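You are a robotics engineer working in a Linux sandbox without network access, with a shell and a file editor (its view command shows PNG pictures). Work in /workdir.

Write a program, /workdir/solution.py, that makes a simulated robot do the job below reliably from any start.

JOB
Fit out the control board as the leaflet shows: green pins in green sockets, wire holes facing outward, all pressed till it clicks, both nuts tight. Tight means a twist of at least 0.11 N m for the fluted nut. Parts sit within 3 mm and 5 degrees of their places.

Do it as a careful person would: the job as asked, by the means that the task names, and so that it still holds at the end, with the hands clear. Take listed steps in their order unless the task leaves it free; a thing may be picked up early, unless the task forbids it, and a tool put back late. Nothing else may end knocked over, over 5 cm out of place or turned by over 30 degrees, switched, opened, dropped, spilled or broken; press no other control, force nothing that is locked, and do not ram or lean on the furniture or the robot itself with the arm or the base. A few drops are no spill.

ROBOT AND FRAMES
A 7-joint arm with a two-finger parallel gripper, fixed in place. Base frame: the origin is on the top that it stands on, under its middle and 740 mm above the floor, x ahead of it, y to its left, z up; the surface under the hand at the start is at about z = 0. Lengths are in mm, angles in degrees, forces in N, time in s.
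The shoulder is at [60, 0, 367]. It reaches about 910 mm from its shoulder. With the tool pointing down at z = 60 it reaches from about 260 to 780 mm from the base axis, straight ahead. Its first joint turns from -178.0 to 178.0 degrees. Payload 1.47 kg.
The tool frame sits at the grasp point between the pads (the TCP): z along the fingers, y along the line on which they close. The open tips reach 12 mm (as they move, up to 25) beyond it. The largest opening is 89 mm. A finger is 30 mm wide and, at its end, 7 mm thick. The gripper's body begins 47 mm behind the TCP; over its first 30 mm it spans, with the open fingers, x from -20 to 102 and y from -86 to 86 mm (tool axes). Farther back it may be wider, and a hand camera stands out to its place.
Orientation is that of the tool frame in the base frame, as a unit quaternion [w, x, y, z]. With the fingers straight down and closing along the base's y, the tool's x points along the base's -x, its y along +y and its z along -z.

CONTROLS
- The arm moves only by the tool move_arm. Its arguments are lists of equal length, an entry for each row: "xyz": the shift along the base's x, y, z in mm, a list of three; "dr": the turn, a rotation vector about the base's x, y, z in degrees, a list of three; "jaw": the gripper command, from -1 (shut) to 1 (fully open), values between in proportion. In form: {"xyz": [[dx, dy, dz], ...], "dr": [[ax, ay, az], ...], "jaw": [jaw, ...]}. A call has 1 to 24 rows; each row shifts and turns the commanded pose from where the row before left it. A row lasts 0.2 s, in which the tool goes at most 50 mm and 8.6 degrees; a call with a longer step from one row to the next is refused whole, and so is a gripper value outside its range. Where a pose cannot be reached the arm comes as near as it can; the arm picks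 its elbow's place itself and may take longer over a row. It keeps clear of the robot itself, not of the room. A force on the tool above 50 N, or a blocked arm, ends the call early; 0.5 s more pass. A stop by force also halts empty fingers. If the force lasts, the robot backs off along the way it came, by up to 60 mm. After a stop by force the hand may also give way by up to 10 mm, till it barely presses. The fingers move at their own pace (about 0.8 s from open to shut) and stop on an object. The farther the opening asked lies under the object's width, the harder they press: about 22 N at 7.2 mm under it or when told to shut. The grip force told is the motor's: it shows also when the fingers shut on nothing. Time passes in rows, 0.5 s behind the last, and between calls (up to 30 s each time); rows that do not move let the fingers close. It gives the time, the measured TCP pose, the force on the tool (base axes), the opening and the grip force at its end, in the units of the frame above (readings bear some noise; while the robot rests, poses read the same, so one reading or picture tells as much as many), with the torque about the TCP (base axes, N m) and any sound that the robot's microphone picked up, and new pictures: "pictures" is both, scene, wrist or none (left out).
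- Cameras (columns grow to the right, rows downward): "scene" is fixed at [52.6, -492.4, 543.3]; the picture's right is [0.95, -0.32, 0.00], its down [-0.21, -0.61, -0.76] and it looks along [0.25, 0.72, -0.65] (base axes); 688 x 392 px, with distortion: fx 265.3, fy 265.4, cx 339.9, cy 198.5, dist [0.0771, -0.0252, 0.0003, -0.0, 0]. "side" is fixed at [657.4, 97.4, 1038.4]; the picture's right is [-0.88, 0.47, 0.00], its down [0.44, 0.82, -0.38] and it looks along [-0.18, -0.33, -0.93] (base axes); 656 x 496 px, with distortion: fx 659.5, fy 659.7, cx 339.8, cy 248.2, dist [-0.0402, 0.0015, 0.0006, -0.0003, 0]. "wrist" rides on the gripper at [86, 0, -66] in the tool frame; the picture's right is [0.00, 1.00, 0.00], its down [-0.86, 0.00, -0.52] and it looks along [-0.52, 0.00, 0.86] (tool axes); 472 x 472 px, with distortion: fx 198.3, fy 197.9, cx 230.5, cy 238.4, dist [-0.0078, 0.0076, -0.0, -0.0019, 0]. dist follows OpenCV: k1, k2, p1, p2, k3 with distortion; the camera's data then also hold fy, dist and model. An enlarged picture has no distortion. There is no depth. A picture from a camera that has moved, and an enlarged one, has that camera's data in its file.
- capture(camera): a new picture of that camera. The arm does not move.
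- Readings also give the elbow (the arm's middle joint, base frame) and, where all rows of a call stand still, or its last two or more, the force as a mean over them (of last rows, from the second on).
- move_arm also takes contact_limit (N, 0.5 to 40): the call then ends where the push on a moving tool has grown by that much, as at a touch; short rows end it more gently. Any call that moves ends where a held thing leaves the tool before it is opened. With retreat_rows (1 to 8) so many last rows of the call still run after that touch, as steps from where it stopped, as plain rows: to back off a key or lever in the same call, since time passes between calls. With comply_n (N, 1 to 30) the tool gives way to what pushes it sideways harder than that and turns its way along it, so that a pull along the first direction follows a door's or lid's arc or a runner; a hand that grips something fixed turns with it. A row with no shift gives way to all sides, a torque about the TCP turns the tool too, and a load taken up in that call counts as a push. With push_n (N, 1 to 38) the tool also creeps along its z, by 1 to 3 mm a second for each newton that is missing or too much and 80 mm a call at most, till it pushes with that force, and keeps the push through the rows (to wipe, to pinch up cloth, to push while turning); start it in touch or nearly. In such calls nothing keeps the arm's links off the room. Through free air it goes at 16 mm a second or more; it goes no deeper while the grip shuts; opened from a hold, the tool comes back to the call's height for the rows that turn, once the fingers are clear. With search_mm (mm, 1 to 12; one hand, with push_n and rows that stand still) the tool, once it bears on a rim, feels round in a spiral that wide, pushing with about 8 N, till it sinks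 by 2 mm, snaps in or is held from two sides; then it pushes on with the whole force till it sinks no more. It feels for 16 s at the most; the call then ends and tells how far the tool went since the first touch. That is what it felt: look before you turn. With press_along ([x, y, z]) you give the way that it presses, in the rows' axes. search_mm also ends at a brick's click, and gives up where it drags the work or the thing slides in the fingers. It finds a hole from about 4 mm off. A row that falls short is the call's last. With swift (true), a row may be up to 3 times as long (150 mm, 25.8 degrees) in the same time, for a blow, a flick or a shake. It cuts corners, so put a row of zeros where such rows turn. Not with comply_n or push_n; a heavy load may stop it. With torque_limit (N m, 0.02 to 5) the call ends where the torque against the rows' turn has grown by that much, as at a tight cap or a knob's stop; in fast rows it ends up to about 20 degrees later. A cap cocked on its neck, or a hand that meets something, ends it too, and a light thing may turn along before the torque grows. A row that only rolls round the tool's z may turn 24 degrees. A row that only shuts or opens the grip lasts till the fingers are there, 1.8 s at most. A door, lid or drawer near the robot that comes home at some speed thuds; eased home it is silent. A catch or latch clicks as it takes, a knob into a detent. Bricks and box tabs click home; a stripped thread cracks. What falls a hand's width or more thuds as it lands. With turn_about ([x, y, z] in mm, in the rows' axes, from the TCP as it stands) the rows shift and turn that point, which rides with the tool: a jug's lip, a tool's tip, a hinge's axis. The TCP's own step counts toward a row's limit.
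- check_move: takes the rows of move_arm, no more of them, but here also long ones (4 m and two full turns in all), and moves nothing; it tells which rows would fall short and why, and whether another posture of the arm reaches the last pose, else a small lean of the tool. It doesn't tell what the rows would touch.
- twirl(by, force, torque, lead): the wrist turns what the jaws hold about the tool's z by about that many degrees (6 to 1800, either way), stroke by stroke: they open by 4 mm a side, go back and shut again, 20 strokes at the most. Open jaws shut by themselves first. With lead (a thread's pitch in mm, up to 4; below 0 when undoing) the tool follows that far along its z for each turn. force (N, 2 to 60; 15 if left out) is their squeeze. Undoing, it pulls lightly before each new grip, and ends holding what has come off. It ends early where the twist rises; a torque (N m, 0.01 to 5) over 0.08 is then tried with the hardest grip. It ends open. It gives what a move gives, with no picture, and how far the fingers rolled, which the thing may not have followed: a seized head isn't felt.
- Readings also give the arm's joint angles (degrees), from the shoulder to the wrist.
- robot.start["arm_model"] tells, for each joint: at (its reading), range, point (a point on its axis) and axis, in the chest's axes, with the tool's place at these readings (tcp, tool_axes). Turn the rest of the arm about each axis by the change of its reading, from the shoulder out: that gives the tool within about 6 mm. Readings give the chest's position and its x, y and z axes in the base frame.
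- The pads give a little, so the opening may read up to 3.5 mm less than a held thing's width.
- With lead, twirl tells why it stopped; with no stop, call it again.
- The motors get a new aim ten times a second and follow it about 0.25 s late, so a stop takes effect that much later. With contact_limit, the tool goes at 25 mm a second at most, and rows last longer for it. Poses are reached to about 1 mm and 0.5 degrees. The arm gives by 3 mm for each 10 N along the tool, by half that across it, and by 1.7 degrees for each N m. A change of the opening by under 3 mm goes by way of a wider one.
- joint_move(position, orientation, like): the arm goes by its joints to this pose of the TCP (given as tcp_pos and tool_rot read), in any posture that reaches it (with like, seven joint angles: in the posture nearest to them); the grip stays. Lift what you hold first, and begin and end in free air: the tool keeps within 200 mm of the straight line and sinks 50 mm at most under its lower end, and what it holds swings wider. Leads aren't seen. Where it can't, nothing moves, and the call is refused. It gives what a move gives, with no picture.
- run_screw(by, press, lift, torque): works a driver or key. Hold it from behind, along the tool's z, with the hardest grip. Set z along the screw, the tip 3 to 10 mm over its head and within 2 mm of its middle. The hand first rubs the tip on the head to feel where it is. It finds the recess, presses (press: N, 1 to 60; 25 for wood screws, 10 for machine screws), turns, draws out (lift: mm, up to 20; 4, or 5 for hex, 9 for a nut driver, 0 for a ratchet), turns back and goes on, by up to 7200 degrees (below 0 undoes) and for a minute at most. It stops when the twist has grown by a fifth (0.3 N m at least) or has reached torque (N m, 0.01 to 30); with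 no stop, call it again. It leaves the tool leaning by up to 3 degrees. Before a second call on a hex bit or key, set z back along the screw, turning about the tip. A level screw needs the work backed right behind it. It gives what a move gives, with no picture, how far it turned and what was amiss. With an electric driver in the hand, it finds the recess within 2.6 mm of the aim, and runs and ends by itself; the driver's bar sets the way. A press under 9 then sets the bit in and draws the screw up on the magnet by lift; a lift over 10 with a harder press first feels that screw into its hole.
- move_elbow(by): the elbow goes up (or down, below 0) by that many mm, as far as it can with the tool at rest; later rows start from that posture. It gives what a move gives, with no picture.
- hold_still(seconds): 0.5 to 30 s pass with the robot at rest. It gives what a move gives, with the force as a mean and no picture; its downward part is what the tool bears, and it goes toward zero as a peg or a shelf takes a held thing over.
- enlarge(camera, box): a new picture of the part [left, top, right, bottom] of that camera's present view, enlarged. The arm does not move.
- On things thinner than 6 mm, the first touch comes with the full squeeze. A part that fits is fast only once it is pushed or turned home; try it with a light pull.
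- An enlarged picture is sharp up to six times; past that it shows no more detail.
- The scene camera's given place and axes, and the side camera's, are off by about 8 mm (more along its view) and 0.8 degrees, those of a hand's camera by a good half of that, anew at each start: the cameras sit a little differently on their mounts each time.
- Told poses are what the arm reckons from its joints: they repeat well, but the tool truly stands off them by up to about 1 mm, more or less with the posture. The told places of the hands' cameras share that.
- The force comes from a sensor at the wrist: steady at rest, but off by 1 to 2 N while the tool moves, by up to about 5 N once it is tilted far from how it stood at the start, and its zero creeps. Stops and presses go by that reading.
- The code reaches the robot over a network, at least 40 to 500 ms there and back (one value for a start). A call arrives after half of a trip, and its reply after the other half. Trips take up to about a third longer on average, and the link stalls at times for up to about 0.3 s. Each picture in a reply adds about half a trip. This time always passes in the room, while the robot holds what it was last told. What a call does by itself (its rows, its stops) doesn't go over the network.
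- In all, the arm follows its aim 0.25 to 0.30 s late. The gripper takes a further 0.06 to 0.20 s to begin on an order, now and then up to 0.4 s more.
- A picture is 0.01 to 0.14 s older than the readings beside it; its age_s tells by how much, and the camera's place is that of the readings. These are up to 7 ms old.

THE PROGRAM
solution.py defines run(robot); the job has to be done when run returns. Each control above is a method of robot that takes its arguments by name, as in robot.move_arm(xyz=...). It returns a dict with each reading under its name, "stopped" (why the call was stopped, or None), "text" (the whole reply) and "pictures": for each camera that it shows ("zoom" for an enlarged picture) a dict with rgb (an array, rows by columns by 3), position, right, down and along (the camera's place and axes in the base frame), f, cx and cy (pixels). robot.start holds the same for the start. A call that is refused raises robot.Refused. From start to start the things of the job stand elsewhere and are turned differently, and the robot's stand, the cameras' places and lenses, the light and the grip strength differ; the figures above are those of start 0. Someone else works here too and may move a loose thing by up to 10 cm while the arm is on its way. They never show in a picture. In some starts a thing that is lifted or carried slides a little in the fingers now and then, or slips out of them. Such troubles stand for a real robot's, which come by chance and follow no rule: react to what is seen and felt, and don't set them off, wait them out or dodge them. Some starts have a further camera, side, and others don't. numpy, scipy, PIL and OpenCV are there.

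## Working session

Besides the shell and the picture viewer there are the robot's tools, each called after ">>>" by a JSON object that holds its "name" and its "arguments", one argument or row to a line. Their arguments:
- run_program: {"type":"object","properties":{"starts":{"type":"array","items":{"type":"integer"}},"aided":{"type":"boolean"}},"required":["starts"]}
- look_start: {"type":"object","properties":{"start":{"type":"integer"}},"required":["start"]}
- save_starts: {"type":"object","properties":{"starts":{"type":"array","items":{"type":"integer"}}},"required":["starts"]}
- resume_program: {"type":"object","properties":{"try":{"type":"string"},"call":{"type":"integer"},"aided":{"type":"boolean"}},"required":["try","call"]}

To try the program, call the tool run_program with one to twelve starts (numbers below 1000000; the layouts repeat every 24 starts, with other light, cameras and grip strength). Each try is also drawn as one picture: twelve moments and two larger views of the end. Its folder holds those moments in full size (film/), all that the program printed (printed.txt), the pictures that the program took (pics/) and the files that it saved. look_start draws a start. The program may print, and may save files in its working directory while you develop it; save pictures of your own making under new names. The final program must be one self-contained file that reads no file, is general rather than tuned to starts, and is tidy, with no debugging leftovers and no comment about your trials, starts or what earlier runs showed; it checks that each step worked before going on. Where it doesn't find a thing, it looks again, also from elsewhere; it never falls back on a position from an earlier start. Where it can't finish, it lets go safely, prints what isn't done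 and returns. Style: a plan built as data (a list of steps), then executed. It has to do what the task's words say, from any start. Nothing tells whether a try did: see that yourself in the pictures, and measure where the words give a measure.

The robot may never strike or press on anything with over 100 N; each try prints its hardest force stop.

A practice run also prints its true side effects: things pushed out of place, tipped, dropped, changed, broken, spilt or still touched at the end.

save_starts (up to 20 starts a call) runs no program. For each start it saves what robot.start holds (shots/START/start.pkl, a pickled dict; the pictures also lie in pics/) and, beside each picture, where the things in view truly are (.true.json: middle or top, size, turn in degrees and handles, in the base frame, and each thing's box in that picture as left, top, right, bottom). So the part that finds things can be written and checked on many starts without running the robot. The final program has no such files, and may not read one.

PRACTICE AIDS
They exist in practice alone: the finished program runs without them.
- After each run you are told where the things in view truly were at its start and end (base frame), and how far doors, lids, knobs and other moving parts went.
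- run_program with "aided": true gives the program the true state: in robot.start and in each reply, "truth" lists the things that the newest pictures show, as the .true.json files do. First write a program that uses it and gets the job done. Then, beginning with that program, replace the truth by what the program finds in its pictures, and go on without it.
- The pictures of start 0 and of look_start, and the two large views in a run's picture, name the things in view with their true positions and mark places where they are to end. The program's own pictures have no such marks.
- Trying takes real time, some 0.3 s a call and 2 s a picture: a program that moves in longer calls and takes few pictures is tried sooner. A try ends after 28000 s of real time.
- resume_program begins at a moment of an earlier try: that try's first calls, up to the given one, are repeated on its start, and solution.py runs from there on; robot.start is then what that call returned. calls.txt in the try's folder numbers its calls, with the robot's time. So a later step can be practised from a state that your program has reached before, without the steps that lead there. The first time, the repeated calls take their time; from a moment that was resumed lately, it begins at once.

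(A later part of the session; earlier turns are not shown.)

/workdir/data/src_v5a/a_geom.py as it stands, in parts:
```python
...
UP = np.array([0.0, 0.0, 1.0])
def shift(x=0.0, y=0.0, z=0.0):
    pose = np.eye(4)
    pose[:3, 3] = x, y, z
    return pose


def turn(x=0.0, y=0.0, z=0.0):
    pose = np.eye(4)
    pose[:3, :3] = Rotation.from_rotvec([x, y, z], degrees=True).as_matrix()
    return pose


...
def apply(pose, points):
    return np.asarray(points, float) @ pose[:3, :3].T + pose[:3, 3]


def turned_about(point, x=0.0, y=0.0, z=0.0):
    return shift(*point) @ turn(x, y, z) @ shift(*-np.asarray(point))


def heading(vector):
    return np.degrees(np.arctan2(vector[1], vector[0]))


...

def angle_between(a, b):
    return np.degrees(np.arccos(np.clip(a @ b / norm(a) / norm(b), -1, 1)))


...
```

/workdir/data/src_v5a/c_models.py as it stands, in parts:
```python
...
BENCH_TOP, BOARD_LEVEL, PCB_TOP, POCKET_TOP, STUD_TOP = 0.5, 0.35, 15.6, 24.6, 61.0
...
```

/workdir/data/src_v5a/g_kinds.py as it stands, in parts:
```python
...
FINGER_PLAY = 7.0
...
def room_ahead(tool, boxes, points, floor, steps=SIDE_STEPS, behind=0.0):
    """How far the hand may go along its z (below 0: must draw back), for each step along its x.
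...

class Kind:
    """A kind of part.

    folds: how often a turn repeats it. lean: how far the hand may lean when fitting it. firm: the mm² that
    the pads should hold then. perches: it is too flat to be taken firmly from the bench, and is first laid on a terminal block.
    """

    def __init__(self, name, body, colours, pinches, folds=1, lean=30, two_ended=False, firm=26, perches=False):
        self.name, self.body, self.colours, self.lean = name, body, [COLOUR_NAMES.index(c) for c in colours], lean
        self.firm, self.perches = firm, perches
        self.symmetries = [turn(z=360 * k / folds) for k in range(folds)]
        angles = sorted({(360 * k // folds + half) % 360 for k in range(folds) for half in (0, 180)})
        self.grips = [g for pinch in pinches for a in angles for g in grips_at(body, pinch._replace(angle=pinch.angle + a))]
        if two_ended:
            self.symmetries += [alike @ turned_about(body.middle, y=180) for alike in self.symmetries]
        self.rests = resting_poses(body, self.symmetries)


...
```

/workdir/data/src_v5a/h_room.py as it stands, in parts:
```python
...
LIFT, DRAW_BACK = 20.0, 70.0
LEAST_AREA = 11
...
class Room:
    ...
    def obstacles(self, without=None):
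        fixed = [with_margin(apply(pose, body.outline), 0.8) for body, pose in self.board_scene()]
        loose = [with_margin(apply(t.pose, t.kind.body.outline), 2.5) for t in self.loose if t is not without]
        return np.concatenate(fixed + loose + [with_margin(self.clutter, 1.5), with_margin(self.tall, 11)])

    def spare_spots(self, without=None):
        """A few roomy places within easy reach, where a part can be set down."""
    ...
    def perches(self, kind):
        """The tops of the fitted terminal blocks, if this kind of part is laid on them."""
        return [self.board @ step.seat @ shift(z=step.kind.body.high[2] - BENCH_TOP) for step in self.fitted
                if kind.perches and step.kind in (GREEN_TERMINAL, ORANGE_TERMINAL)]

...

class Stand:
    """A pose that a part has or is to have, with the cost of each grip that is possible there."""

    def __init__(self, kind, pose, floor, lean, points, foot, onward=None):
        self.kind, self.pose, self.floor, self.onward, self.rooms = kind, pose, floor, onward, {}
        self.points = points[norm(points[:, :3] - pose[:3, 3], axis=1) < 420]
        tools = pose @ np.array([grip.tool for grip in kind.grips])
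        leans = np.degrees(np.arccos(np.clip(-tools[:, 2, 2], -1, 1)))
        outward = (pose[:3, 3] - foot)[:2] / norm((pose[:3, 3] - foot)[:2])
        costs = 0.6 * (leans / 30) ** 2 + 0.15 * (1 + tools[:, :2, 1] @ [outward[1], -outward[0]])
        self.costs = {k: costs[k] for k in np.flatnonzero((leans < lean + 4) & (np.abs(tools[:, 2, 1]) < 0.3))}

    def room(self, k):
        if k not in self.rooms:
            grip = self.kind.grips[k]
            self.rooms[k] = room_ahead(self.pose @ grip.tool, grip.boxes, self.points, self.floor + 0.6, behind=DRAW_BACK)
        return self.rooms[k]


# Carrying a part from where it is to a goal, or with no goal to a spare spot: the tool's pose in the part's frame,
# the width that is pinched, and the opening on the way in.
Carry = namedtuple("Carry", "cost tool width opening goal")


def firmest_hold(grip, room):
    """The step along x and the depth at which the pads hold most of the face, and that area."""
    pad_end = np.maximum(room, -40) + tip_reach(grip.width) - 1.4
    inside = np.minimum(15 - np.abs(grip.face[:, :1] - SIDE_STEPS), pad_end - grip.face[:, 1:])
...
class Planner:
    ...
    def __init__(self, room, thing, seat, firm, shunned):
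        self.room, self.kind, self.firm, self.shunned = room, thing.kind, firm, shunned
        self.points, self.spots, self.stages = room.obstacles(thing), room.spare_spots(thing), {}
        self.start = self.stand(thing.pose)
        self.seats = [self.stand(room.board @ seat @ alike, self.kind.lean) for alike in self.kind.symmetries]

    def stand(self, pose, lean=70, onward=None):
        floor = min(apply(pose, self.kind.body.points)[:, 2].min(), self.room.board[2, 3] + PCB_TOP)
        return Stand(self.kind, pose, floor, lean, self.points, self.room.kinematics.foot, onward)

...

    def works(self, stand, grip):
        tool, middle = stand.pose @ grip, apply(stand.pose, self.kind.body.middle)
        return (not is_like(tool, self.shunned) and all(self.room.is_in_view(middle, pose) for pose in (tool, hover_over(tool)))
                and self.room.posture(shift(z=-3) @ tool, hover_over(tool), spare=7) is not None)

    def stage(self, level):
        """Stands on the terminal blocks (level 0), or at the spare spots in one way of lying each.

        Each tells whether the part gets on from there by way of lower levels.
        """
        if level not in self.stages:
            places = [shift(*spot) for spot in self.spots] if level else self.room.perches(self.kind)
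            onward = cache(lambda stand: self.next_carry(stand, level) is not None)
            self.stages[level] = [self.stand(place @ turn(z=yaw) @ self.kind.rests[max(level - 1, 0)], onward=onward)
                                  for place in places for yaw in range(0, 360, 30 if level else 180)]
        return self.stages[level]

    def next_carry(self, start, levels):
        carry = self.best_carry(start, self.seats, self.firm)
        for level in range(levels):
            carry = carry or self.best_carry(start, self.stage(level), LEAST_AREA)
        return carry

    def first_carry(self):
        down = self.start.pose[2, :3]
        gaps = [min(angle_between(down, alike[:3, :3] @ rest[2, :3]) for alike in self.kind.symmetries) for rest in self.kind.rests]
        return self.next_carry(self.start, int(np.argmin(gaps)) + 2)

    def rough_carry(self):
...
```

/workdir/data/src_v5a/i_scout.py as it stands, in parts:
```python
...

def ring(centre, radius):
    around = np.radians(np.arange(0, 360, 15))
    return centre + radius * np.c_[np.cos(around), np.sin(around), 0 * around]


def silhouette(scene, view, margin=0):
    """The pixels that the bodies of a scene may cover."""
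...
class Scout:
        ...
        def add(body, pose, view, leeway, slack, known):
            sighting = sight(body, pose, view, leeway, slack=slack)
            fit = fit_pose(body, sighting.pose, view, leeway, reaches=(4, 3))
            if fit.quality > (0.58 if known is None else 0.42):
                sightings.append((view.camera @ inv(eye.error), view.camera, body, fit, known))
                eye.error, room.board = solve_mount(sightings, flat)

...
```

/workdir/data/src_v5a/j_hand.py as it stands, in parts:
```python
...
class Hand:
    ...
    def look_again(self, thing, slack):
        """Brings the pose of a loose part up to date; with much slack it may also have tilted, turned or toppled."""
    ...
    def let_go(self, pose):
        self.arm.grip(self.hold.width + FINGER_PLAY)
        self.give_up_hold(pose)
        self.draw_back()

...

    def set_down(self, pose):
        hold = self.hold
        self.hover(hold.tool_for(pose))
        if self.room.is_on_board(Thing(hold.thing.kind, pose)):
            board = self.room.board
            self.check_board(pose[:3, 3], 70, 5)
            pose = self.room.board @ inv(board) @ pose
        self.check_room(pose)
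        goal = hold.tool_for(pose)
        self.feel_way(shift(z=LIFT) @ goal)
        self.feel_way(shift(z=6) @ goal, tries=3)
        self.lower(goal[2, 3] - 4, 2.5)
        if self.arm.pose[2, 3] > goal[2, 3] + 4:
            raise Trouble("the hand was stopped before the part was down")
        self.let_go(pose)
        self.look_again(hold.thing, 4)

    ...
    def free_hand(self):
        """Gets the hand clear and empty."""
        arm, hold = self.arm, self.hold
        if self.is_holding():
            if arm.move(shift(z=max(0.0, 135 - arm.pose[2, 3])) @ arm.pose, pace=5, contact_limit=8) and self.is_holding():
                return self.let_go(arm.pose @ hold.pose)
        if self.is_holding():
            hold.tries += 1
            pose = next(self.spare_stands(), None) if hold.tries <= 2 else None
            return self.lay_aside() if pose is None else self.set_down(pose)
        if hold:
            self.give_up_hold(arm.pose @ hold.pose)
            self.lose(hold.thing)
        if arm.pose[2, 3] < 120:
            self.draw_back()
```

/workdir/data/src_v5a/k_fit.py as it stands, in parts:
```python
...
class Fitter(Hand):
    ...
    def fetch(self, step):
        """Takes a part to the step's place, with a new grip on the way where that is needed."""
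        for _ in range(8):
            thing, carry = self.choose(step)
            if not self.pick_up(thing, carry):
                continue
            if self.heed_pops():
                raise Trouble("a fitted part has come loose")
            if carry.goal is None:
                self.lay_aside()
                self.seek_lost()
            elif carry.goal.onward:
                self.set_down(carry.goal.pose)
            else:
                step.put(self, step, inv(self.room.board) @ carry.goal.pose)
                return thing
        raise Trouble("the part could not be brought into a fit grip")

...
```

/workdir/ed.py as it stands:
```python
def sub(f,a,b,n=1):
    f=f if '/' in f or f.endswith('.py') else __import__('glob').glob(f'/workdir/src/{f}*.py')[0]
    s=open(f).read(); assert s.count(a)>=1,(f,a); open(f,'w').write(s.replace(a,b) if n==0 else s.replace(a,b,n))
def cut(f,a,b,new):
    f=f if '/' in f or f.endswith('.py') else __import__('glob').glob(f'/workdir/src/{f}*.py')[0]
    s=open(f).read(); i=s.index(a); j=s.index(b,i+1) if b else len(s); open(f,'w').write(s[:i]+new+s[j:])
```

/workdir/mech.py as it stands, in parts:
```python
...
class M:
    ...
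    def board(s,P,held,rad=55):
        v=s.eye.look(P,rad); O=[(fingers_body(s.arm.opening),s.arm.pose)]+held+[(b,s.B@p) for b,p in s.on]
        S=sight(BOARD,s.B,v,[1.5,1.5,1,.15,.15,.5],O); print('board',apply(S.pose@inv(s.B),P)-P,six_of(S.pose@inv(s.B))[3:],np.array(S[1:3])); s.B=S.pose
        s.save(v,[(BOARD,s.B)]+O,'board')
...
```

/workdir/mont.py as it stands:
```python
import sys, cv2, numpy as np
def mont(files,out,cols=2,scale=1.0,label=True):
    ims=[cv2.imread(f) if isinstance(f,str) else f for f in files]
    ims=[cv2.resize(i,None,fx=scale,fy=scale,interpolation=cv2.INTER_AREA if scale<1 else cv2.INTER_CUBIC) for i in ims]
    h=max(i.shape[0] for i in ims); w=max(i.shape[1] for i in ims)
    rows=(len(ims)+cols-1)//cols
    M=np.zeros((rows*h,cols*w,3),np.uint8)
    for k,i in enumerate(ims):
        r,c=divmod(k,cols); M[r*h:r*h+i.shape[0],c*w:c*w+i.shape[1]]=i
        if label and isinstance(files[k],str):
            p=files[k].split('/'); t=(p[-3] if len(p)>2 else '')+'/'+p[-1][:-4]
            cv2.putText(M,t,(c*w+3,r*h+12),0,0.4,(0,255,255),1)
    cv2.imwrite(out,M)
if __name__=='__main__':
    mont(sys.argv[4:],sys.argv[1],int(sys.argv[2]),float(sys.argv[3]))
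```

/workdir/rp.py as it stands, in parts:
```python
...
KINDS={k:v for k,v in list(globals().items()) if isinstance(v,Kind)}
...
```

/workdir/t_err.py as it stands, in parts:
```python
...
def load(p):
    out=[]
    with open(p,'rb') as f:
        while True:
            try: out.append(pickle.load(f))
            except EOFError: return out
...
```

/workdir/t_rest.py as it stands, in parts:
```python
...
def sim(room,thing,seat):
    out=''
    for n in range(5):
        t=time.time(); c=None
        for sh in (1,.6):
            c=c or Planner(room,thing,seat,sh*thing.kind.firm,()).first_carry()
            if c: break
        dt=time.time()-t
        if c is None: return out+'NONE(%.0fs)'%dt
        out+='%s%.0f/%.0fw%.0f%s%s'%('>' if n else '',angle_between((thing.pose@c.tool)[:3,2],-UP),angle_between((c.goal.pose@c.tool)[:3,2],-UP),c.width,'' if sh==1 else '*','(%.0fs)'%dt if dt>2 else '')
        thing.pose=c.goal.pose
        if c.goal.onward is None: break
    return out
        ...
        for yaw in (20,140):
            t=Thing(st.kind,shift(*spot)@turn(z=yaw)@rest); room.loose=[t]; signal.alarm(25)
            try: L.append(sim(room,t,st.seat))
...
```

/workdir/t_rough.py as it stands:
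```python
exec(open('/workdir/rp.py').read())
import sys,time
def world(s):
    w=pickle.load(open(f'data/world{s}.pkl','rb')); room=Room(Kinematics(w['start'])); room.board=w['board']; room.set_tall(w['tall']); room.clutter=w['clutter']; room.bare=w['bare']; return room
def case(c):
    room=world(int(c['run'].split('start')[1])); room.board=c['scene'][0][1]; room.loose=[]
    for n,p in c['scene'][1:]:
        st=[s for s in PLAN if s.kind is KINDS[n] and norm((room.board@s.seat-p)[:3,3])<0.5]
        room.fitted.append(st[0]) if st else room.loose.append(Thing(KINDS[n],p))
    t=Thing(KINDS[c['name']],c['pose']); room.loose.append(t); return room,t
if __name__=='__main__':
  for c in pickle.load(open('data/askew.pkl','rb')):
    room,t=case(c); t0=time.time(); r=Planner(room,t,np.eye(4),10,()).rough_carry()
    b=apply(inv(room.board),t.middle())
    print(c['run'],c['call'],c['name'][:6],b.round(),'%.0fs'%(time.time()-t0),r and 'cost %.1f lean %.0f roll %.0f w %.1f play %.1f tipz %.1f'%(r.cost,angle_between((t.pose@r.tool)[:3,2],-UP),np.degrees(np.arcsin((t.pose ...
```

```bash
cd /workdir && cat rp.py | head -30; cat > t_a.py <<'E'
exec(open('/workdir/t_rough.py').read().split("if __name__")[0])
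for n,k in KINDS.items():
    if not isinstance(k,Kind): continue
    print(n,len(k.grips))
    for r in k.rests: print('   down',(-r[2,:3]).round(2),'tilt %.0f'%angle_between(r[:3,2],UP),'com h %.1f'%apply(r,k.body.weight)[2],'top %.1f'%apply(r,k.body.points)[:,2].max())
E
python3 t_a.py; grep -il "tilt" runs/02[0-2]*/log.txt | head -0; grep -h "look_again" runs/02[0-5]*/log.txt | grep -o "TRUE [a-z_0-9 ]* d.*tilt.*" | awk '{print $2,$3,$4,$(NF-1)}' | sed 's/ d .* / /' | sort | uniq -c | sort -k2 | awk '$NF>10' | head -60
```

```text
"""replay helpers"""
import pickle,json,glob,os,re,numpy as np,cv2
from mont import mont
for _f in sorted(os.listdir('/workdir/src')):
    if _f.endswith('.py'): exec(compile(open('/workdir/src/'+_f).read(),_f,'exec'))
np.set_printoptions(suppress=True,linewidth=200,precision=2)
KINDS={k:v for k,v in list(globals().items()) if isinstance(v,Kind)}
def sights(run):
    f=open(f'/workdir/runs/{run}/sights.pkl','rb'); L=[]
    while True:
        try: L.append(pickle.load(f))
        except EOFError: return L
@cache
def zooms(run):
    files=sorted(glob.glob(f'/workdir/runs/{run}/pics/*_zoom.json'),key=lambda p:int(os.path.basename(p).split('_')[0]))
    logged={int(m[1]) for l in open(f'/workdir/runs/{run}/log.txt') for m in [re.match(r'\[(\d+)\] (move_arm|joint_move|twirl|hold_still)',l)] if m}
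    calls=[n for n in range(1,5000) if n not in logged]
    return dict(zip(calls,files))
def view_of(run,call,camera,bench):
    p=zooms(run)[call][:-5]
    pic=json.load(open(p+'.json')); pic['rgb']=cv2.imread(p+'.png')[:,:,::-1]
    return View(pic,camera,bench)
def ov(view,scene,which=(0,),S=1):
    rgb=np.clip((view.image-0.05)*view.bench,0,255); im=(255*(rgb[:,:,::-1]/255.)**0.75).astype(np.uint8).copy()
    if S!=1: im=cv2.resize(im,None,fx=S,fy=S,interpolation=cv2.INTER_CUBIC)
    for k in which:
        b,p=scene[k]; e=visible_edges(b,p,[s for i,s in enumerate(scene) if i!=k],view,step=4)
        for u in e.pixels: cv2.circle(im,tuple(np.round((u+0.5)*S-0.5).astype(int).tolist()),0,(0,255,255),-1)
    return im
AXIS_DRIVER 192
   down [-0. -0. -1.] tilt 0 com h 11.7 top 22.5
   down [ 0.   -0.96  0.27] tilt 105 com h 10.1 top 22.0
   down [0.   0.96 0.27] tilt 105 com h 10.1 top 22.0
   down [-0.95  0.    0.31] tilt 108 com h 8.1 top 18.0
   down [ 0.95 -0.    0.31] tilt 108 com h 8.1 top 18.0
   down [ 0. -0.  1.] tilt 180 com h 11.3 top 22.5
EXTRUDER_DRIVER 192
   down [-0. -0. -1.] tilt 0 com h 11.7 top 22.5
   down [ 0.   -0.96  0.27] tilt 105 com h 10.1 top 22.0
   down [0.   0.96 0.27] tilt 105 com h 10.1 top 22.0
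   down [-0.95  0.    0.31] tilt 108 com h 8.1 top 18.0
   down [ 0.95 -0.    0.31] tilt 108 com h 8.1 top 18.0
   down [ 0. -0.  1.] tilt 180 com h 11.3 top 22.5
GREEN_TERMINAL 96
   down [-0. -0. -1.] tilt 0 com h 14.1 top 23.7
   down [-1.  0. -0.] tilt 90 com h 8.2 top 15.9
   down [ 1. -0. -0.] tilt 90 com h 8.2 top 15.9
   down [ 0. -1. -0.] tilt 90 com h 6.5 top 12.5
   down [ 0.  1. -0.] tilt 90 com h 6.5 top 12.5
ORANGE_TERMINAL 96
   down [-0. -0. -1.] tilt 0 com h 14.1 top 23.7
   down [-1.  0. -0.] tilt 90 com h 8.2 top 15.9
   down [ 1. -0. -0.] tilt 90 com h 8.2 top 15.9
   down [ 0. -1. -0.] tilt 90 com h 6.5 top 12.5
   down [ 0.  1. -0.] tilt 90 com h 6.5 top 12.5
BLUE_FUSE 216
   down [-1.  0. -0.] tilt 90 com h 3.0 top 5.5
   down [ 0. -1. -0.] tilt 90 com h 9.9 top 19.3
   down [ 0. -0.  1.] tilt 180 com h 7.0 top 19.5
RED_FUSE 216
   down [-1.  0. -0.] tilt 90 com h 3.0 top 5.5
   down [ 0. -1. -0.] tilt 90 com h 9.9 top 19.3
   down [ 0. -0.  1.] tilt 180 com h 7.0 top 19.5
RADIO 96
   down [-0. -0. -1.] tilt 0 com h 9.8 top 13.9
   down [ 0.   -0.94 -0.34] tilt 70 com h 11.6 top 24.4
   down [ 0.    0.94 -0.34] tilt 70 com h 13.3 top 24.4
   down [-1.  0. -0.] tilt 90 com h 8.8 top 17.1
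   down [ 1. -0. -0.] tilt 90 com h 8.8 top 17.1
   down [ 0. -0.  1.] tilt 180 com h 4.6 top 13.9
SPACER 288
   down [-0. -0. -1.] tilt 0 com h 16.3 top 32.1
   down [-1.  0. -0.] tilt 90 com h 7.5 top 14.4
BRACKET 48
   down [-0. -0. -1.] tilt 0 com h 4.7 top 13.5
   down [ 0. -1. -0.] tilt 90 com h 23.4 top 46.3
   down [ 0. -0.  1.] tilt 180 com h 9.3 top 13.5
NUT 240
   down [-0. -0. -1.] tilt 0 com h 6.0 top 11.6
   down [-0.95 -0.31 -0.  ] tilt 90 com h 10.9 top 21.3
   down [ 0. -0.  1.] tilt 180 com h 6.0 top 11.6
FAN 96
   down [-0. -0. -1.] tilt 0 com h 5.5 top 10.6
   down [-1.  0. -0.] tilt 90 com h 20.5 top 40.5
   down [ 0. -0.  1.] tilt 180 com h 5.6 top 10.6
      1 axis driver d 100
      2 axis driver d 101
      1 axis driver d 105
      1 axis driver d 107
      2 axis driver d 109
      2 axis driver d 122
      2 axis driver d 59
      2 axis driver d 85
      1 axis driver d 89
      2 axis driver d 90
      1 axis driver d 97
      1 extruder driver d 114
      1 extruder driver d 119
      1 extruder driver d 149
      1 extruder driver d 151
      1 extruder driver d 153
      2 extruder driver d 155
      1 extruder driver d 165
      1 extruder driver d 168
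      1 extruder driver d 171
     23 extruder driver d 180
      2 extruder driver d 20
      1 flat fuse d 54
      2 flat fuse d 56
      1 flat fuse d 63
      2 flat fuse d 64
      1 flat fuse d 68
      1 flat fuse d 69
      3 flat fuse d 89
    143 flat fuse d 90
      5 flat fuse d 91
      2 flat fuse d 92
     22 terminal block d 90
```

```bash
cd /workdir && for r in runs/02[0-3]*; do echo "== $r: $(grep -v '^$' $r/printed.txt | cut -c1-110 | head -8 | tr '\n' '|')"; grep -h "look_again" $r/log.txt | grep -o "TRUE [a-z_0-9 ]* d.*tilt.*" | awk '{print $2,$3,$NF}' | sort | uniq -c | awk '$NF>10' | tr '\n' ';'; echo; done; python3 - <<'E'
import json,glob,collections
c=collections.Counter()
for s in range(12):
    seen={}
    for f in glob.glob(f'/workdir/shots/{s}/pics/*.true.json'):
        T=json.load(open(f)); T=T if isinstance(T,list) else T.get('things',[])
        for t in T: seen[(t['name'],tuple(t['centre']))]=t.get('tilt')
    for (n,_),t in seen.items(): c[n,t]+=1
print(c)
E
```

```text
== runs/020_start0: driver in Z: the part is not seen in its place|driver in Z: the axis driver did not come up with the hand|first nut: the hand was stopped: stopped in row 4: the force on the tool changed by as much as was asked; the |first nut: the fluted nut did not come up with the hand|first nut: the fluted nut is not where it was expected|first nut: the hand was stopped: stopped in row 3: the force on the tool changed by as much as was asked; the |first nut: the hand was stopped: stopped in row 3: the force on the tool changed by as much as was asked; the |first nut: the hand was stopped: stopped in row 3: the force on the tool changed by as much as was asked; the |
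      1 axis driver 1s;      8 axis driver 2s;      1 axis driver 3s;      1 axis driver 4s;      2 extruder driver 1s;      2 extruder driver 2s;      2 fan bracket 1s;     10 flat fuse 1s;      4 fluted nut 1s;      2 fluted nut 2s;     17 radio module 1s;      5 tall spacer 1s;      6 terminal block 1s;
== runs/020_start1: terminal block in HOT: the orange terminal block is not where it was expected|radio module: the hand was stopped: stopped in row 3: the force on the tool changed by as much as was asked; t|radio module: the hand was stopped: stopped in row 2: the force on the tool changed by as much as was asked; t|radio module: the hand was stopped: stopped in row 3: the force on the tool changed by as much as was asked; t|radio module: the hand was stopped: stopped in row 2: the force on the tool changed by as much as was asked; t|radio module: the hand was stopped: stopped in row 3: the force on the tool changed by as much as was asked; t|radio module: the hand was stopped: stopped in row 2: the force on the tool changed by as much as was asked; t|radio module: the hand was stopped: stopped in row 2: the force on the tool changed by as much as was asked; t|
      3 axis driver 1s;      3 axis driver 2s;      3 extruder driver 1s;      1 extruder driver 2s;     10 flat fuse 1s;     16 radio module 1s;      8 radio module 2s;     13 terminal block 1s;
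== runs/020_start2: driver in Z: the part did not click home|terminal block in BED: the green terminal block is not where it was expected|terminal block in BED: the green terminal block is not where it was expected|terminal block in BED: the green terminal block is not where it was expected|terminal block in BED: the green terminal block is not where it was expected|terminal block in BED: the green terminal block is not where it was expected|terminal block in BED: the green terminal block is not where it was expected|terminal block in BED: the green terminal block is not where it was expected|
      3 axis driver 1s;      4 axis driver 2s;      2 axis driver 3s;      2 extruder driver 1s;      2 extruder driver 2s;      9 terminal block 1s;      1 terminal block 2s;
== runs/020_start4: driver in Y: the axis driver is not where it was expected|The board is fitted out.|real 1236 s|
      2 axis driver 1s;      5 axis driver 2s;      1 extruder driver 1s;      3 extruder driver 2s;      2 fan bracket 1s;     10 flat fuse 1s;      1 fluted nut 1s;      1 fluted nut 2s;      4 radio module 1s;      3 radio module 2s;      4 tall spacer 1s;      8 terminal block 1s;
== runs/021_start5: fuse in 15A: the place is out of reach|The board is fitted out.|real 1171 s|
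      5 axis driver 1s;      1 axis driver 2s;      4 extruder driver 1s;      2 fan bracket 1s;     10 flat fuse 1s;      2 fluted nut 1s;      2 radio module 1s;      8 tall spacer 1s;      6 terminal block 1s;
== runs/021_start6: second spacer: no clear way was found|second spacer: the control board was not found again|second spacer: the control board was not found again|second spacer: the control board was not found again|second spacer: the control board was not found again|second spacer: the control board was not found again|second spacer: the control board was not found again|second spacer: the control board was not found again|
      6 axis driver 1s;      2 axis driver 2s;      4 extruder driver 1s;     10 flat fuse 1s;      2 radio module 1s;      5 tall spacer 1s;      6 terminal block 1s;
== runs/021_start7: driver in X: the axis driver is not where it was expected|driver in Z: no axis driver was found that can be taken|terminal block in IN: the board is not where it was seen|second nut: no clear way was found|The board is fitted out.|real 1138 s|
      5 axis driver 1s;      5 axis driver 2s;      4 extruder driver 1s;      2 fan bracket 1s;     10 flat fuse 1s;      2 fluted nut 1s;      4 radio module 1s;      5 tall spacer 1s;     11 terminal block 1s;
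== runs/021_start8: fuse in 15A: the part found no way in|fuse in 15A: the blue fuse is not where it was expected|fuse in 15A: no blue fuse was found that can be taken|fuse in 15A: no blue fuse was found that can be taken|fuse in 15A: no blue fuse was found that can be taken|fuse in 15A: no blue fuse was found that can be taken|fuse in 15A: no blue fuse was found that can be taken|fuse in 15A: no blue fuse was found that can be taken|
      5 axis driver 1s;      1 axis driver 2s;      4 extruder driver 1s;      5 flat fuse 1s;      6 terminal block 1s;
== runs/022_start10: The board is fitted out.|real 1248 s|
      4 axis driver 1s;      3 axis driver 2s;      4 extruder driver 1s;      1 extruder driver 2s;      2 fan bracket 1s;     13 flat fuse 1s;      2 fluted nut 1s;      4 radio module 1s;      4 tall spacer 1s;      8 terminal block 1s;
== runs/022_start11: driver in E0: the extruder driver is not where it was expected|radio module: the part did not click home|The board is fitted out.|real 1145 s|
      8 axis driver 1s;      2 control board 1s;      4 extruder driver 1s;      1 extruder driver 2s;      2 fan bracket 1s;     10 flat fuse 1s;      4 fluted nut 1s;      3 radio module 1s;      4 tall spacer 1s;      6 terminal block 1s;
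== runs/022_start8: driver in E0: the part did not click home|radio module: the part did not click home|radio module: the radio module did not come up with the hand|second spacer: the part has slid too far in the fingers|fan bracket: the part found no way in|first nut: the board is not where it was seen|first nut: the board is not where it was seen|first nut: the board is not where it was seen|
      6 axis driver 1s;      1 axis driver 2s;      4 extruder driver 1s;      1 extruder driver 2s;      5 fan bracket 1s;     10 flat fuse 1s;     30 fluted nut 1s;      8 radio module 1s;      7 tall spacer 1s;      6 terminal block 1s;
== runs/022_start9: driver in Z: the axis driver is not where it was expected|terminal block in IN: the green terminal block did not come up with the hand|The board is fitted out.|real 1157 s|
      7 axis driver 1s;      4 extruder driver 1s;      2 fan bracket 1s;     10 flat fuse 1s;      2 fluted nut 1s;      2 radio module 1s;      9 tall spacer 1s;      8 terminal block 1s;
== runs/023_start0: radio module 6.4:-0.1(0.0,0.1|0.0,0.0) 5.9:1.2(0.2,-0.4|-0.0,-0.1) 6.0:1.1(-0.1,-0.7|-0.0,-0.3) 5.7:1.7(-0.3,-|driver in X 5.8:0.0(-0.1,0.1|-0.1,0.1) 5.9:0.1(0.0,0.3|0.0,0.1) 5.9:-0.1(0.2,0.1|0.0,0.1) 4.9:-0.1(0.1,-0.0|0.|
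      2 axis driver 1s;      1 radio module 1s;      1 radio module 2s;
== runs/023_start11: radio module 6.5:0.2(-0.1,-0.1|0.0,0.0) 5.9:0.8(0.7,-1.1|-0.2,0.2) 5.9:0.7(0.7,-1.1|-0.2,0.2) 5.4:1.6(-1.2,-0.|driver in X 7.5:0.1(0.1,-0.1|0.0,0.0) 6.5:0.1(0.1,-0.0|-0.1,0.0) 6.5:-0.1(0.1,-0.1|-0.1,0.0) 6.2:2.1(0.0,-0.3||driver in X: the part did not click home|driver in X 5.9:0.5(-0.1,-0.1|0.0,0.2) 5.9:0.7(-0.1,0.0|0.0,0.3) 5.8:2.4(0.3,0.0|-0.1,0.2) 5.8:2.5(0.1,-0.0|-0|
      3 axis driver 1s;      2 axis driver 2s;      2 radio module 1s;
== runs/023_start4: radio module 6.9:0.0(0.0,0.0|0.0,0.0) 6.1:0.1(-0.2,0.0|0.2,-0.2) 6.1:0.2(-0.2,0.0|0.2,-0.2) 5.6:1.7(0.1,0.1|-0|driver in X 6.7:0.0(0.0,0.0|0.0,0.0) 6.0:0.1(0.0,0.2|-0.2,-0.0) 6.0:-0.1(0.0,0.1|-0.2,-0.0) 6.0:0.0(0.0,0.1|-0|
      2 axis driver 1s;      4 radio module 1s;      1 radio module 2s;
== runs/023_start9: radio module 6.3:0.1(0.2,0.0|-0.1,-0.0) 6.3:-0.1(0.4,-0.3|-0.1,-0.0) 5.7:0.9(-0.8,-0.4|0.0,-0.2) 5.3:2.3(-1.4,|driver in X 6.0:0.1(-0.4,-0.4|-0.3,0.1) 6.1:-0.1(-0.3,-0.2|-0.3,-0.0) 6.1:0.2(-0.4,-0.2|-0.3,0.1) 5.1:0.0(-0.3|
      1 axis driver 1s;      1 axis driver 2s;      1 radio module 1s;      1 radio module 2s;
Counter({('axis driver', 0): 36, ('terminal block', 0): 36, ('tall spacer', 0): 24, ('extruder driver', 0): 24, ('flat fuse', 90): 23, ('control board', 0): 12, ('fan bracket', 0): 12, ('radio module', 0): 12, ('fluted nut', 0): 12, ('flat fuse', 91): 1})
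```

```bash
cd /workdir && for r in runs/02[0-2]*; do echo "== $r: $(grep -h "look_again\|askew\|search" $r/log.txt | grep -o "TRUE [a-z_0-9 ]* d.*tilt [0-9]*" | awk '{print $2,$3,$NF}' | sort | uniq -c | awk '$NF>10 && !($3=="fuse" && $NF>87 && $NF<93)' | tr '\n' ';')  // $(grep -h -B0 "not where it was exp" $r/printed.txt | sort -u | cut -d: -f1 | tr '\n' ',')"; done; grep -n "choose" runs/020_start1/log.txt | head -20
```

```text
== runs/020_start0:   // first nut,
== runs/020_start1:       5 terminal block 90;  // terminal block in HOT,
== runs/020_start2:   // terminal block in BED,
== runs/020_start4:   // driver in Y,
== runs/021_start5:   // 
== runs/021_start6:   // 
== runs/021_start7:   // driver in X,
== runs/021_start8:   // fuse in 15A,
== runs/022_start10:   // 
== runs/022_start11:   // driver in E0,
== runs/022_start8:   // 
== runs/022_start9:   // driver in Z,
149:[176] -- choose driver in X: at [ 636.74 -186.33   11.5 ] lean 0/0 w 13.9 area 87  0s
188:[205] -- choose driver in Y: at [ 645.95 -266.48   11.5 ] lean 0/0 w 13.9 area 87  0s
226:[233] -- choose driver in Z: at [ 739.94 -358.2    11.5 ] lean 15/15 w 8.9 area 123  0s
267:[264] -- choose driver in E0: at [657.74 -46.99  11.49] lean 0/0 w 13.9 area 87  0s
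304:[291] -- choose driver in E1: at [ 699.31 -155.78   11.47] lean 0/0 w 8.9 area 136  0s
342:[319] -- choose terminal block in IN: at [ 392.57 -159.38   12.08] lean 0/0 w 11.9 area 196  0s
393:[358] -- choose terminal block in BED: at [ 207.67 -250.23   12.08] lean 0/0 w 15.4 area 77  0s
444:[397] -- choose terminal block in HOT: at [ 587.76 -146.89   12.1 ] lean 0/0 w 11.9 area 196  0s
468:[414] -- choose terminal block in HOT: at [672.36 -97.04   6.51] lean 0/0 w 15.4 area 134 STAGE 1s
504:[439] -- choose terminal block in HOT: at [592.     9.92   6.5 ] lean 30/60 w 15.4 area 52 STAGE 0s
539:[463] -- choose terminal block in HOT: at [472.34   7.91  12.1 ] lean 0/0 w 15.4 area 77  0s
592:[504] -- choose fuse in 15A: at [362.7  -20.95   2.99] lean 0/0 w 18.8 area 36 STAGE 0s
628:[529] -- choose fuse in 15A: at [ 573.47 -277.79   42.2 ] lean 60/30 w 18.8 area 46  0s
681:[570] -- choose fuse in 10A: at [ 543.14 -171.67    3.  ] lean 0/0 w 18.8 area 36 STAGE 0s
718:[596] -- choose fuse in 10A: at [ 577.76 -274.67   41.87] lean 60/30 w 18.8 area 49  0s
776:[642] -- choose radio module: at [ 723.14 -286.26    7.2 ] lean 15/15 w 24.9 area 32  0s
829:[679] -- choose radio module: at [ 723.95 -285.88    7.2 ] lean 15/15 w 24.9 area 32  0s
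884:[718] -- choose radio module: at [ 724.88 -286.07    7.47] lean 15/15 w 24.9 area 32  0s
937:[755] -- choose radio module: at [ 724.74 -286.29    7.46] lean 15/15 w 24.9 area 32  0s
991:[793] -- choose radio module: at [ 724.21 -285.47    7.46] lean 15/15 w 24.9 area 32  0s
```

```bash
cd /workdir && cat ed.py && cat > e1.py <<'E'
from ed import *
sub('a_geom','''def angle_between(''','''def ring(centre, radius):
    around = np.radians(np.arange(0, 360, 15))
    return centre + radius * np.c_[np.cos(around), np.sin(around), 0 * around]


def angle_between(''')
sub('i_scout','''def ring(centre, radius):
    around = np.radians(np.arange(0, 360, 15))
    return centre + radius * np.c_[np.cos(around), np.sin(around), 0 * around]


''','')
sub('g_kinds','''class Kind:''','''def tipped_poses(body, rest):
    """Poses just above the bench from which a body, let go, rocks back into a resting pose."""
    points = apply(rest, body.points)
    for way in ring(0, 1)[::6]:
        edge = (points[points[:, 2] < BENCH_TOP + 0.1] @ way).max()
        angle = 0.55 * heading([apply(rest, body.weight)[2], edge])
        pose = turned_about(edge * way, *angle * np.cross(UP, way)) @ rest
        yield shift(z=BENCH_TOP + 3 - apply(pose, body.points)[:, 2].min()) @ pose


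class Kind:''')
cut('h_room','class Stand:','# Carrying a part','''class Stand:
    """A pose that a part has or is to have, with the cost of each grip that is possible there.

    rest: its pose once it is let go there. onward: for a stand on the way, tells whether the part gets on from there.
    """

    def __init__(self, kind, pose, rest, lean, room, points, onward):
        self.kind, self.pose, self.rest, self.points, self.onward, self.rooms = kind, pose, rest, points, onward, {}
        self.floor = min(apply(rest, kind.body.points)[:, 2].min(), room.board[2, 3] + PCB_TOP) + 0.6
        self.way = tuple(pose[2].round(1))
        tools = pose @ np.array([grip.tool for grip in kind.grips])
        leans = np.degrees(np.arccos(np.clip(-tools[:, 2, 2], -1, 1)))
        across = turn(z=heading(pose[:3, 3] - room.kinematics.foot) - 90)[:3, 0]
        costs = 0.6 * (leans / 30) ** 2 + 0.15 * (1 + tools[:, :3, 1] @ across)
        self.costs = {k: costs[k] for k in np.flatnonzero((leans < lean + 4) & (np.abs(tools[:, 2, 1]) < 0.33))}

    def floor_room(self, k):
        return room_ahead(self.pose @ self.kind.grips[k].tool, self.kind.grips[k].boxes, self.points[:0], self.floor)

    def room(self, k):
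        if k not in self.rooms:
            grip = self.kind.grips[k]
            self.rooms[k] = room_ahead(self.pose @ grip.tool, grip.boxes, self.points, self.floor, behind=DRAW_BACK)
        return self.rooms[k]


''')
cut('h_room','    def stand(self, pose','    def works(','''    def stand(self, pose, lean=70, onward=None, rest=None):
        return Stand(self.kind, pose, pose if rest is None else rest, lean, self.room, self.points, onward)

    def best_carry(self, start, goals, least):
        pairs = sorted((cost + goal.costs[k], n, k) for n, goal in enumerate(goals) for k, cost in start.costs.items() if k in goal.costs)
        best, limit, hopeless = None, np.inf, set()
        for cost, n, k in pairs:
            grip, goal = self.kind.grips[k], goals[n]
            if cost + 25 / len(grip.face) >= limit or k in hopeless or (k, goal.way) in hopeless:
                continue
            room = np.minimum(grip.room, start.room(k))
            if firmest_hold(grip, np.minimum(room, goal.floor_room(k)))[1] < least:
                hopeless.add((k, goal.way))
                continue
            tool, area = firmest_hold(grip, np.minimum(room, goal.room(k)))
            if area < least or cost + 25 / area >= limit:
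                continue
            if not self.works(start, tool):
                hopeless.add(k)
            elif self.works(goal, tool) and (goal.onward is None or goal.onward()):
                best = Carry(cost + 25 / area, tool, grip.width, grip.width + FINGER_PLAY, goal)
                limit = best.cost - 0.1
        return best

''')
cut('h_room','    def stage(self','    def first_carry','''    def stage(self, level):
        """Stands on the terminal blocks (level 0), or at the spare spots in one way of lying each: at rest, and tipped.

        Each tells whether the part gets on from there by way of lower levels.
        """
        if level not in self.stages:
            rest, (plain, tipped) = self.kind.rests[max(level - 1, 0)], self.stages.setdefault(level, ([], []))
            tips = list(tipped_poses(self.kind.body, rest)) if level else []
            for place, yaw in product([shift(*spot) for spot in self.spots] if level else self.room.perches(self.kind),
                                      range(0, 360, 30 if level else 180)):
                place = place @ turn(z=yaw)
                onward = cache(lambda n=len(plain): self.next_carry(plain[n], level) is not None)
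                plain.append(self.stand(place @ rest, onward=onward))
                tipped += [self.stand(place @ tip, onward=onward, rest=place @ rest) for tip in tips]
        return self.stages[level]

    def next_carry(self, start, levels):
        carry = self.best_carry(start, self.seats, self.firm)
        for level, tier in product(range(levels), (0, 1)):
            carry = carry or self.best_carry(start, self.stage(level)[tier], LEAST_AREA)
        return carry

''')
sub('h_room','''        self.points, self.spots, self.stages = room.obstacles(thing), room.spare_spots(thing), {}''','''        self.points, self.spots, self.stages = room.obstacles(thing), room.spare_spots(thing), {}''')
sub('j_hand','''    def set_down(self, pose):
        hold = self.hold
''','''    def set_down(self, pose, rest):
        """Lets the held part go in a pose, from which it is to come to rest in another or the same."""
        hold, fall = self.hold, inv(pose) @ rest
''')
sub('j_hand','''        self.let_go(pose)
        self.look_again(hold.thing, 4)''','''        self.let_go(pose @ fall)
        self.look_again(hold.thing, 4)''')
sub('j_hand','self.set_down(pose)','self.set_down(pose, pose)')
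sub('k_fit','self.set_down(carry.goal.pose)','self.set_down(carry.goal.pose, carry.goal.rest)')
E
python3 e1.py && sed -i 's/thing.pose=c.goal.pose/thing.pose=c.goal.rest; out+="" if c.goal.pose is c.goal.rest else "T"/; s/signal.alarm(25)/signal.alarm(60)/' t_rest.py && (python3 t_rest.py 4 0 5 8 10 > o1.txt & python3 t_rest.py 4 11 13 14 16 > o2.txt; wait; cat o1.txt o2.txt)
```

```text
def sub(f,a,b,n=1):
    f=f if '/' in f or f.endswith('.py') else __import__('glob').glob(f'/workdir/src/{f}*.py')[0]
    s=open(f).read(); assert s.count(a)>=1,(f,a); open(f,'w').write(s.replace(a,b) if n==0 else s.replace(a,b,n))
def cut(f,a,b,new):
    f=f if '/' in f or f.endswith('.py') else __import__('glob').glob(f'/workdir/src/{f}*.py')[0]
    s=open(f).read(); i=s.index(a); j=s.index(b,i+1) if b else len(s); open(f,'w').write(s[:i]+new+s[j:])
axis driver 0 0 0/0w9 | 0/0w14
axis driver 1 105 45/39w17T>0/0w14 | 30/54w17T>0/0w9
axis driver 2 105 45/39w17T>0/0w9 | 30/54w17T>0/0w14
axis driver 3 108 63/29w20T>0/0w14 | 33/59w20T>0/0w9
axis driver 4 108 63/29w20T>0/0w9 | 33/59w20T>0/0w14
axis driver 5 180 30/45w17>30/54w17T>0/0w9 | 30/45w17>30/54w17T>0/0w9
green terminal block 0 0 0/0w15 | 0/0w12
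green terminal block 1 90 60/30w12 | 60/30w12
green terminal block 2 90 60/30w12 | 60/30w12
green terminal block 3 90 60/30w15 | 60/30w15
green terminal block 4 90 60/30w15 | 60/30w15
blue fuse 0 90 0/0w19>60/30w19 | 0/0w19>60/30w19
blue fuse 1 90 30/21w19T>0/0w19>60/30w19 | 30/21w19T>0/0w19>60/30w19
blue fuse 2 180 40/50w19>60/30w19 | 50/40w19>60/30w19
radio module 0 0 0/0w17 | 0/0w25
radio module 1 70 40/30w17>0/0w25 | 40/30w17>0/0w17
radio module 2 70 40/30w17>0/0w17 | 40/30w17>0/0w25
radio module 3 90 45/26w25T>0/0w25 | 30/41w25T>0/0w17
radio module 4 90 45/26w25T>0/0w17 | 30/41w25T>0/0w25
radio module 5 180 60/41w17T>40/30w17>0/0w25 | 60/41w17T>40/30w17>0/0w17
spacer 0 0 0/0w14 | 0/0w14
spacer 1 90 60/30w14 | 30/60w14>0/0w14
fan bracket 0 0 0/0w46 | 0/0w46
fan bracket 1 90 NONE(0s) | NONE(0s)
fan bracket 2 180 NONE(29s) | NONE(29s)
fluted nut 0 0 0/0w21 | 0/0w21
fluted nut 1 90 35/27w21T>0/0w21 | 35/27w21T>0/0w21
fluted nut 2 180 15/61w21T>35/27w21T>0/0w21 | 15/61w21T>35/27w21T>0/0w21
fan 0 0 0/0w40 | 0/0w40
fan 1 90 60/30w40>0/0w40 | 30/60w40>0/0w40
fan 2 180 30/60w40>30/60w40>0/0w40 | 60/30w40>30/60w40>0/0w40
```

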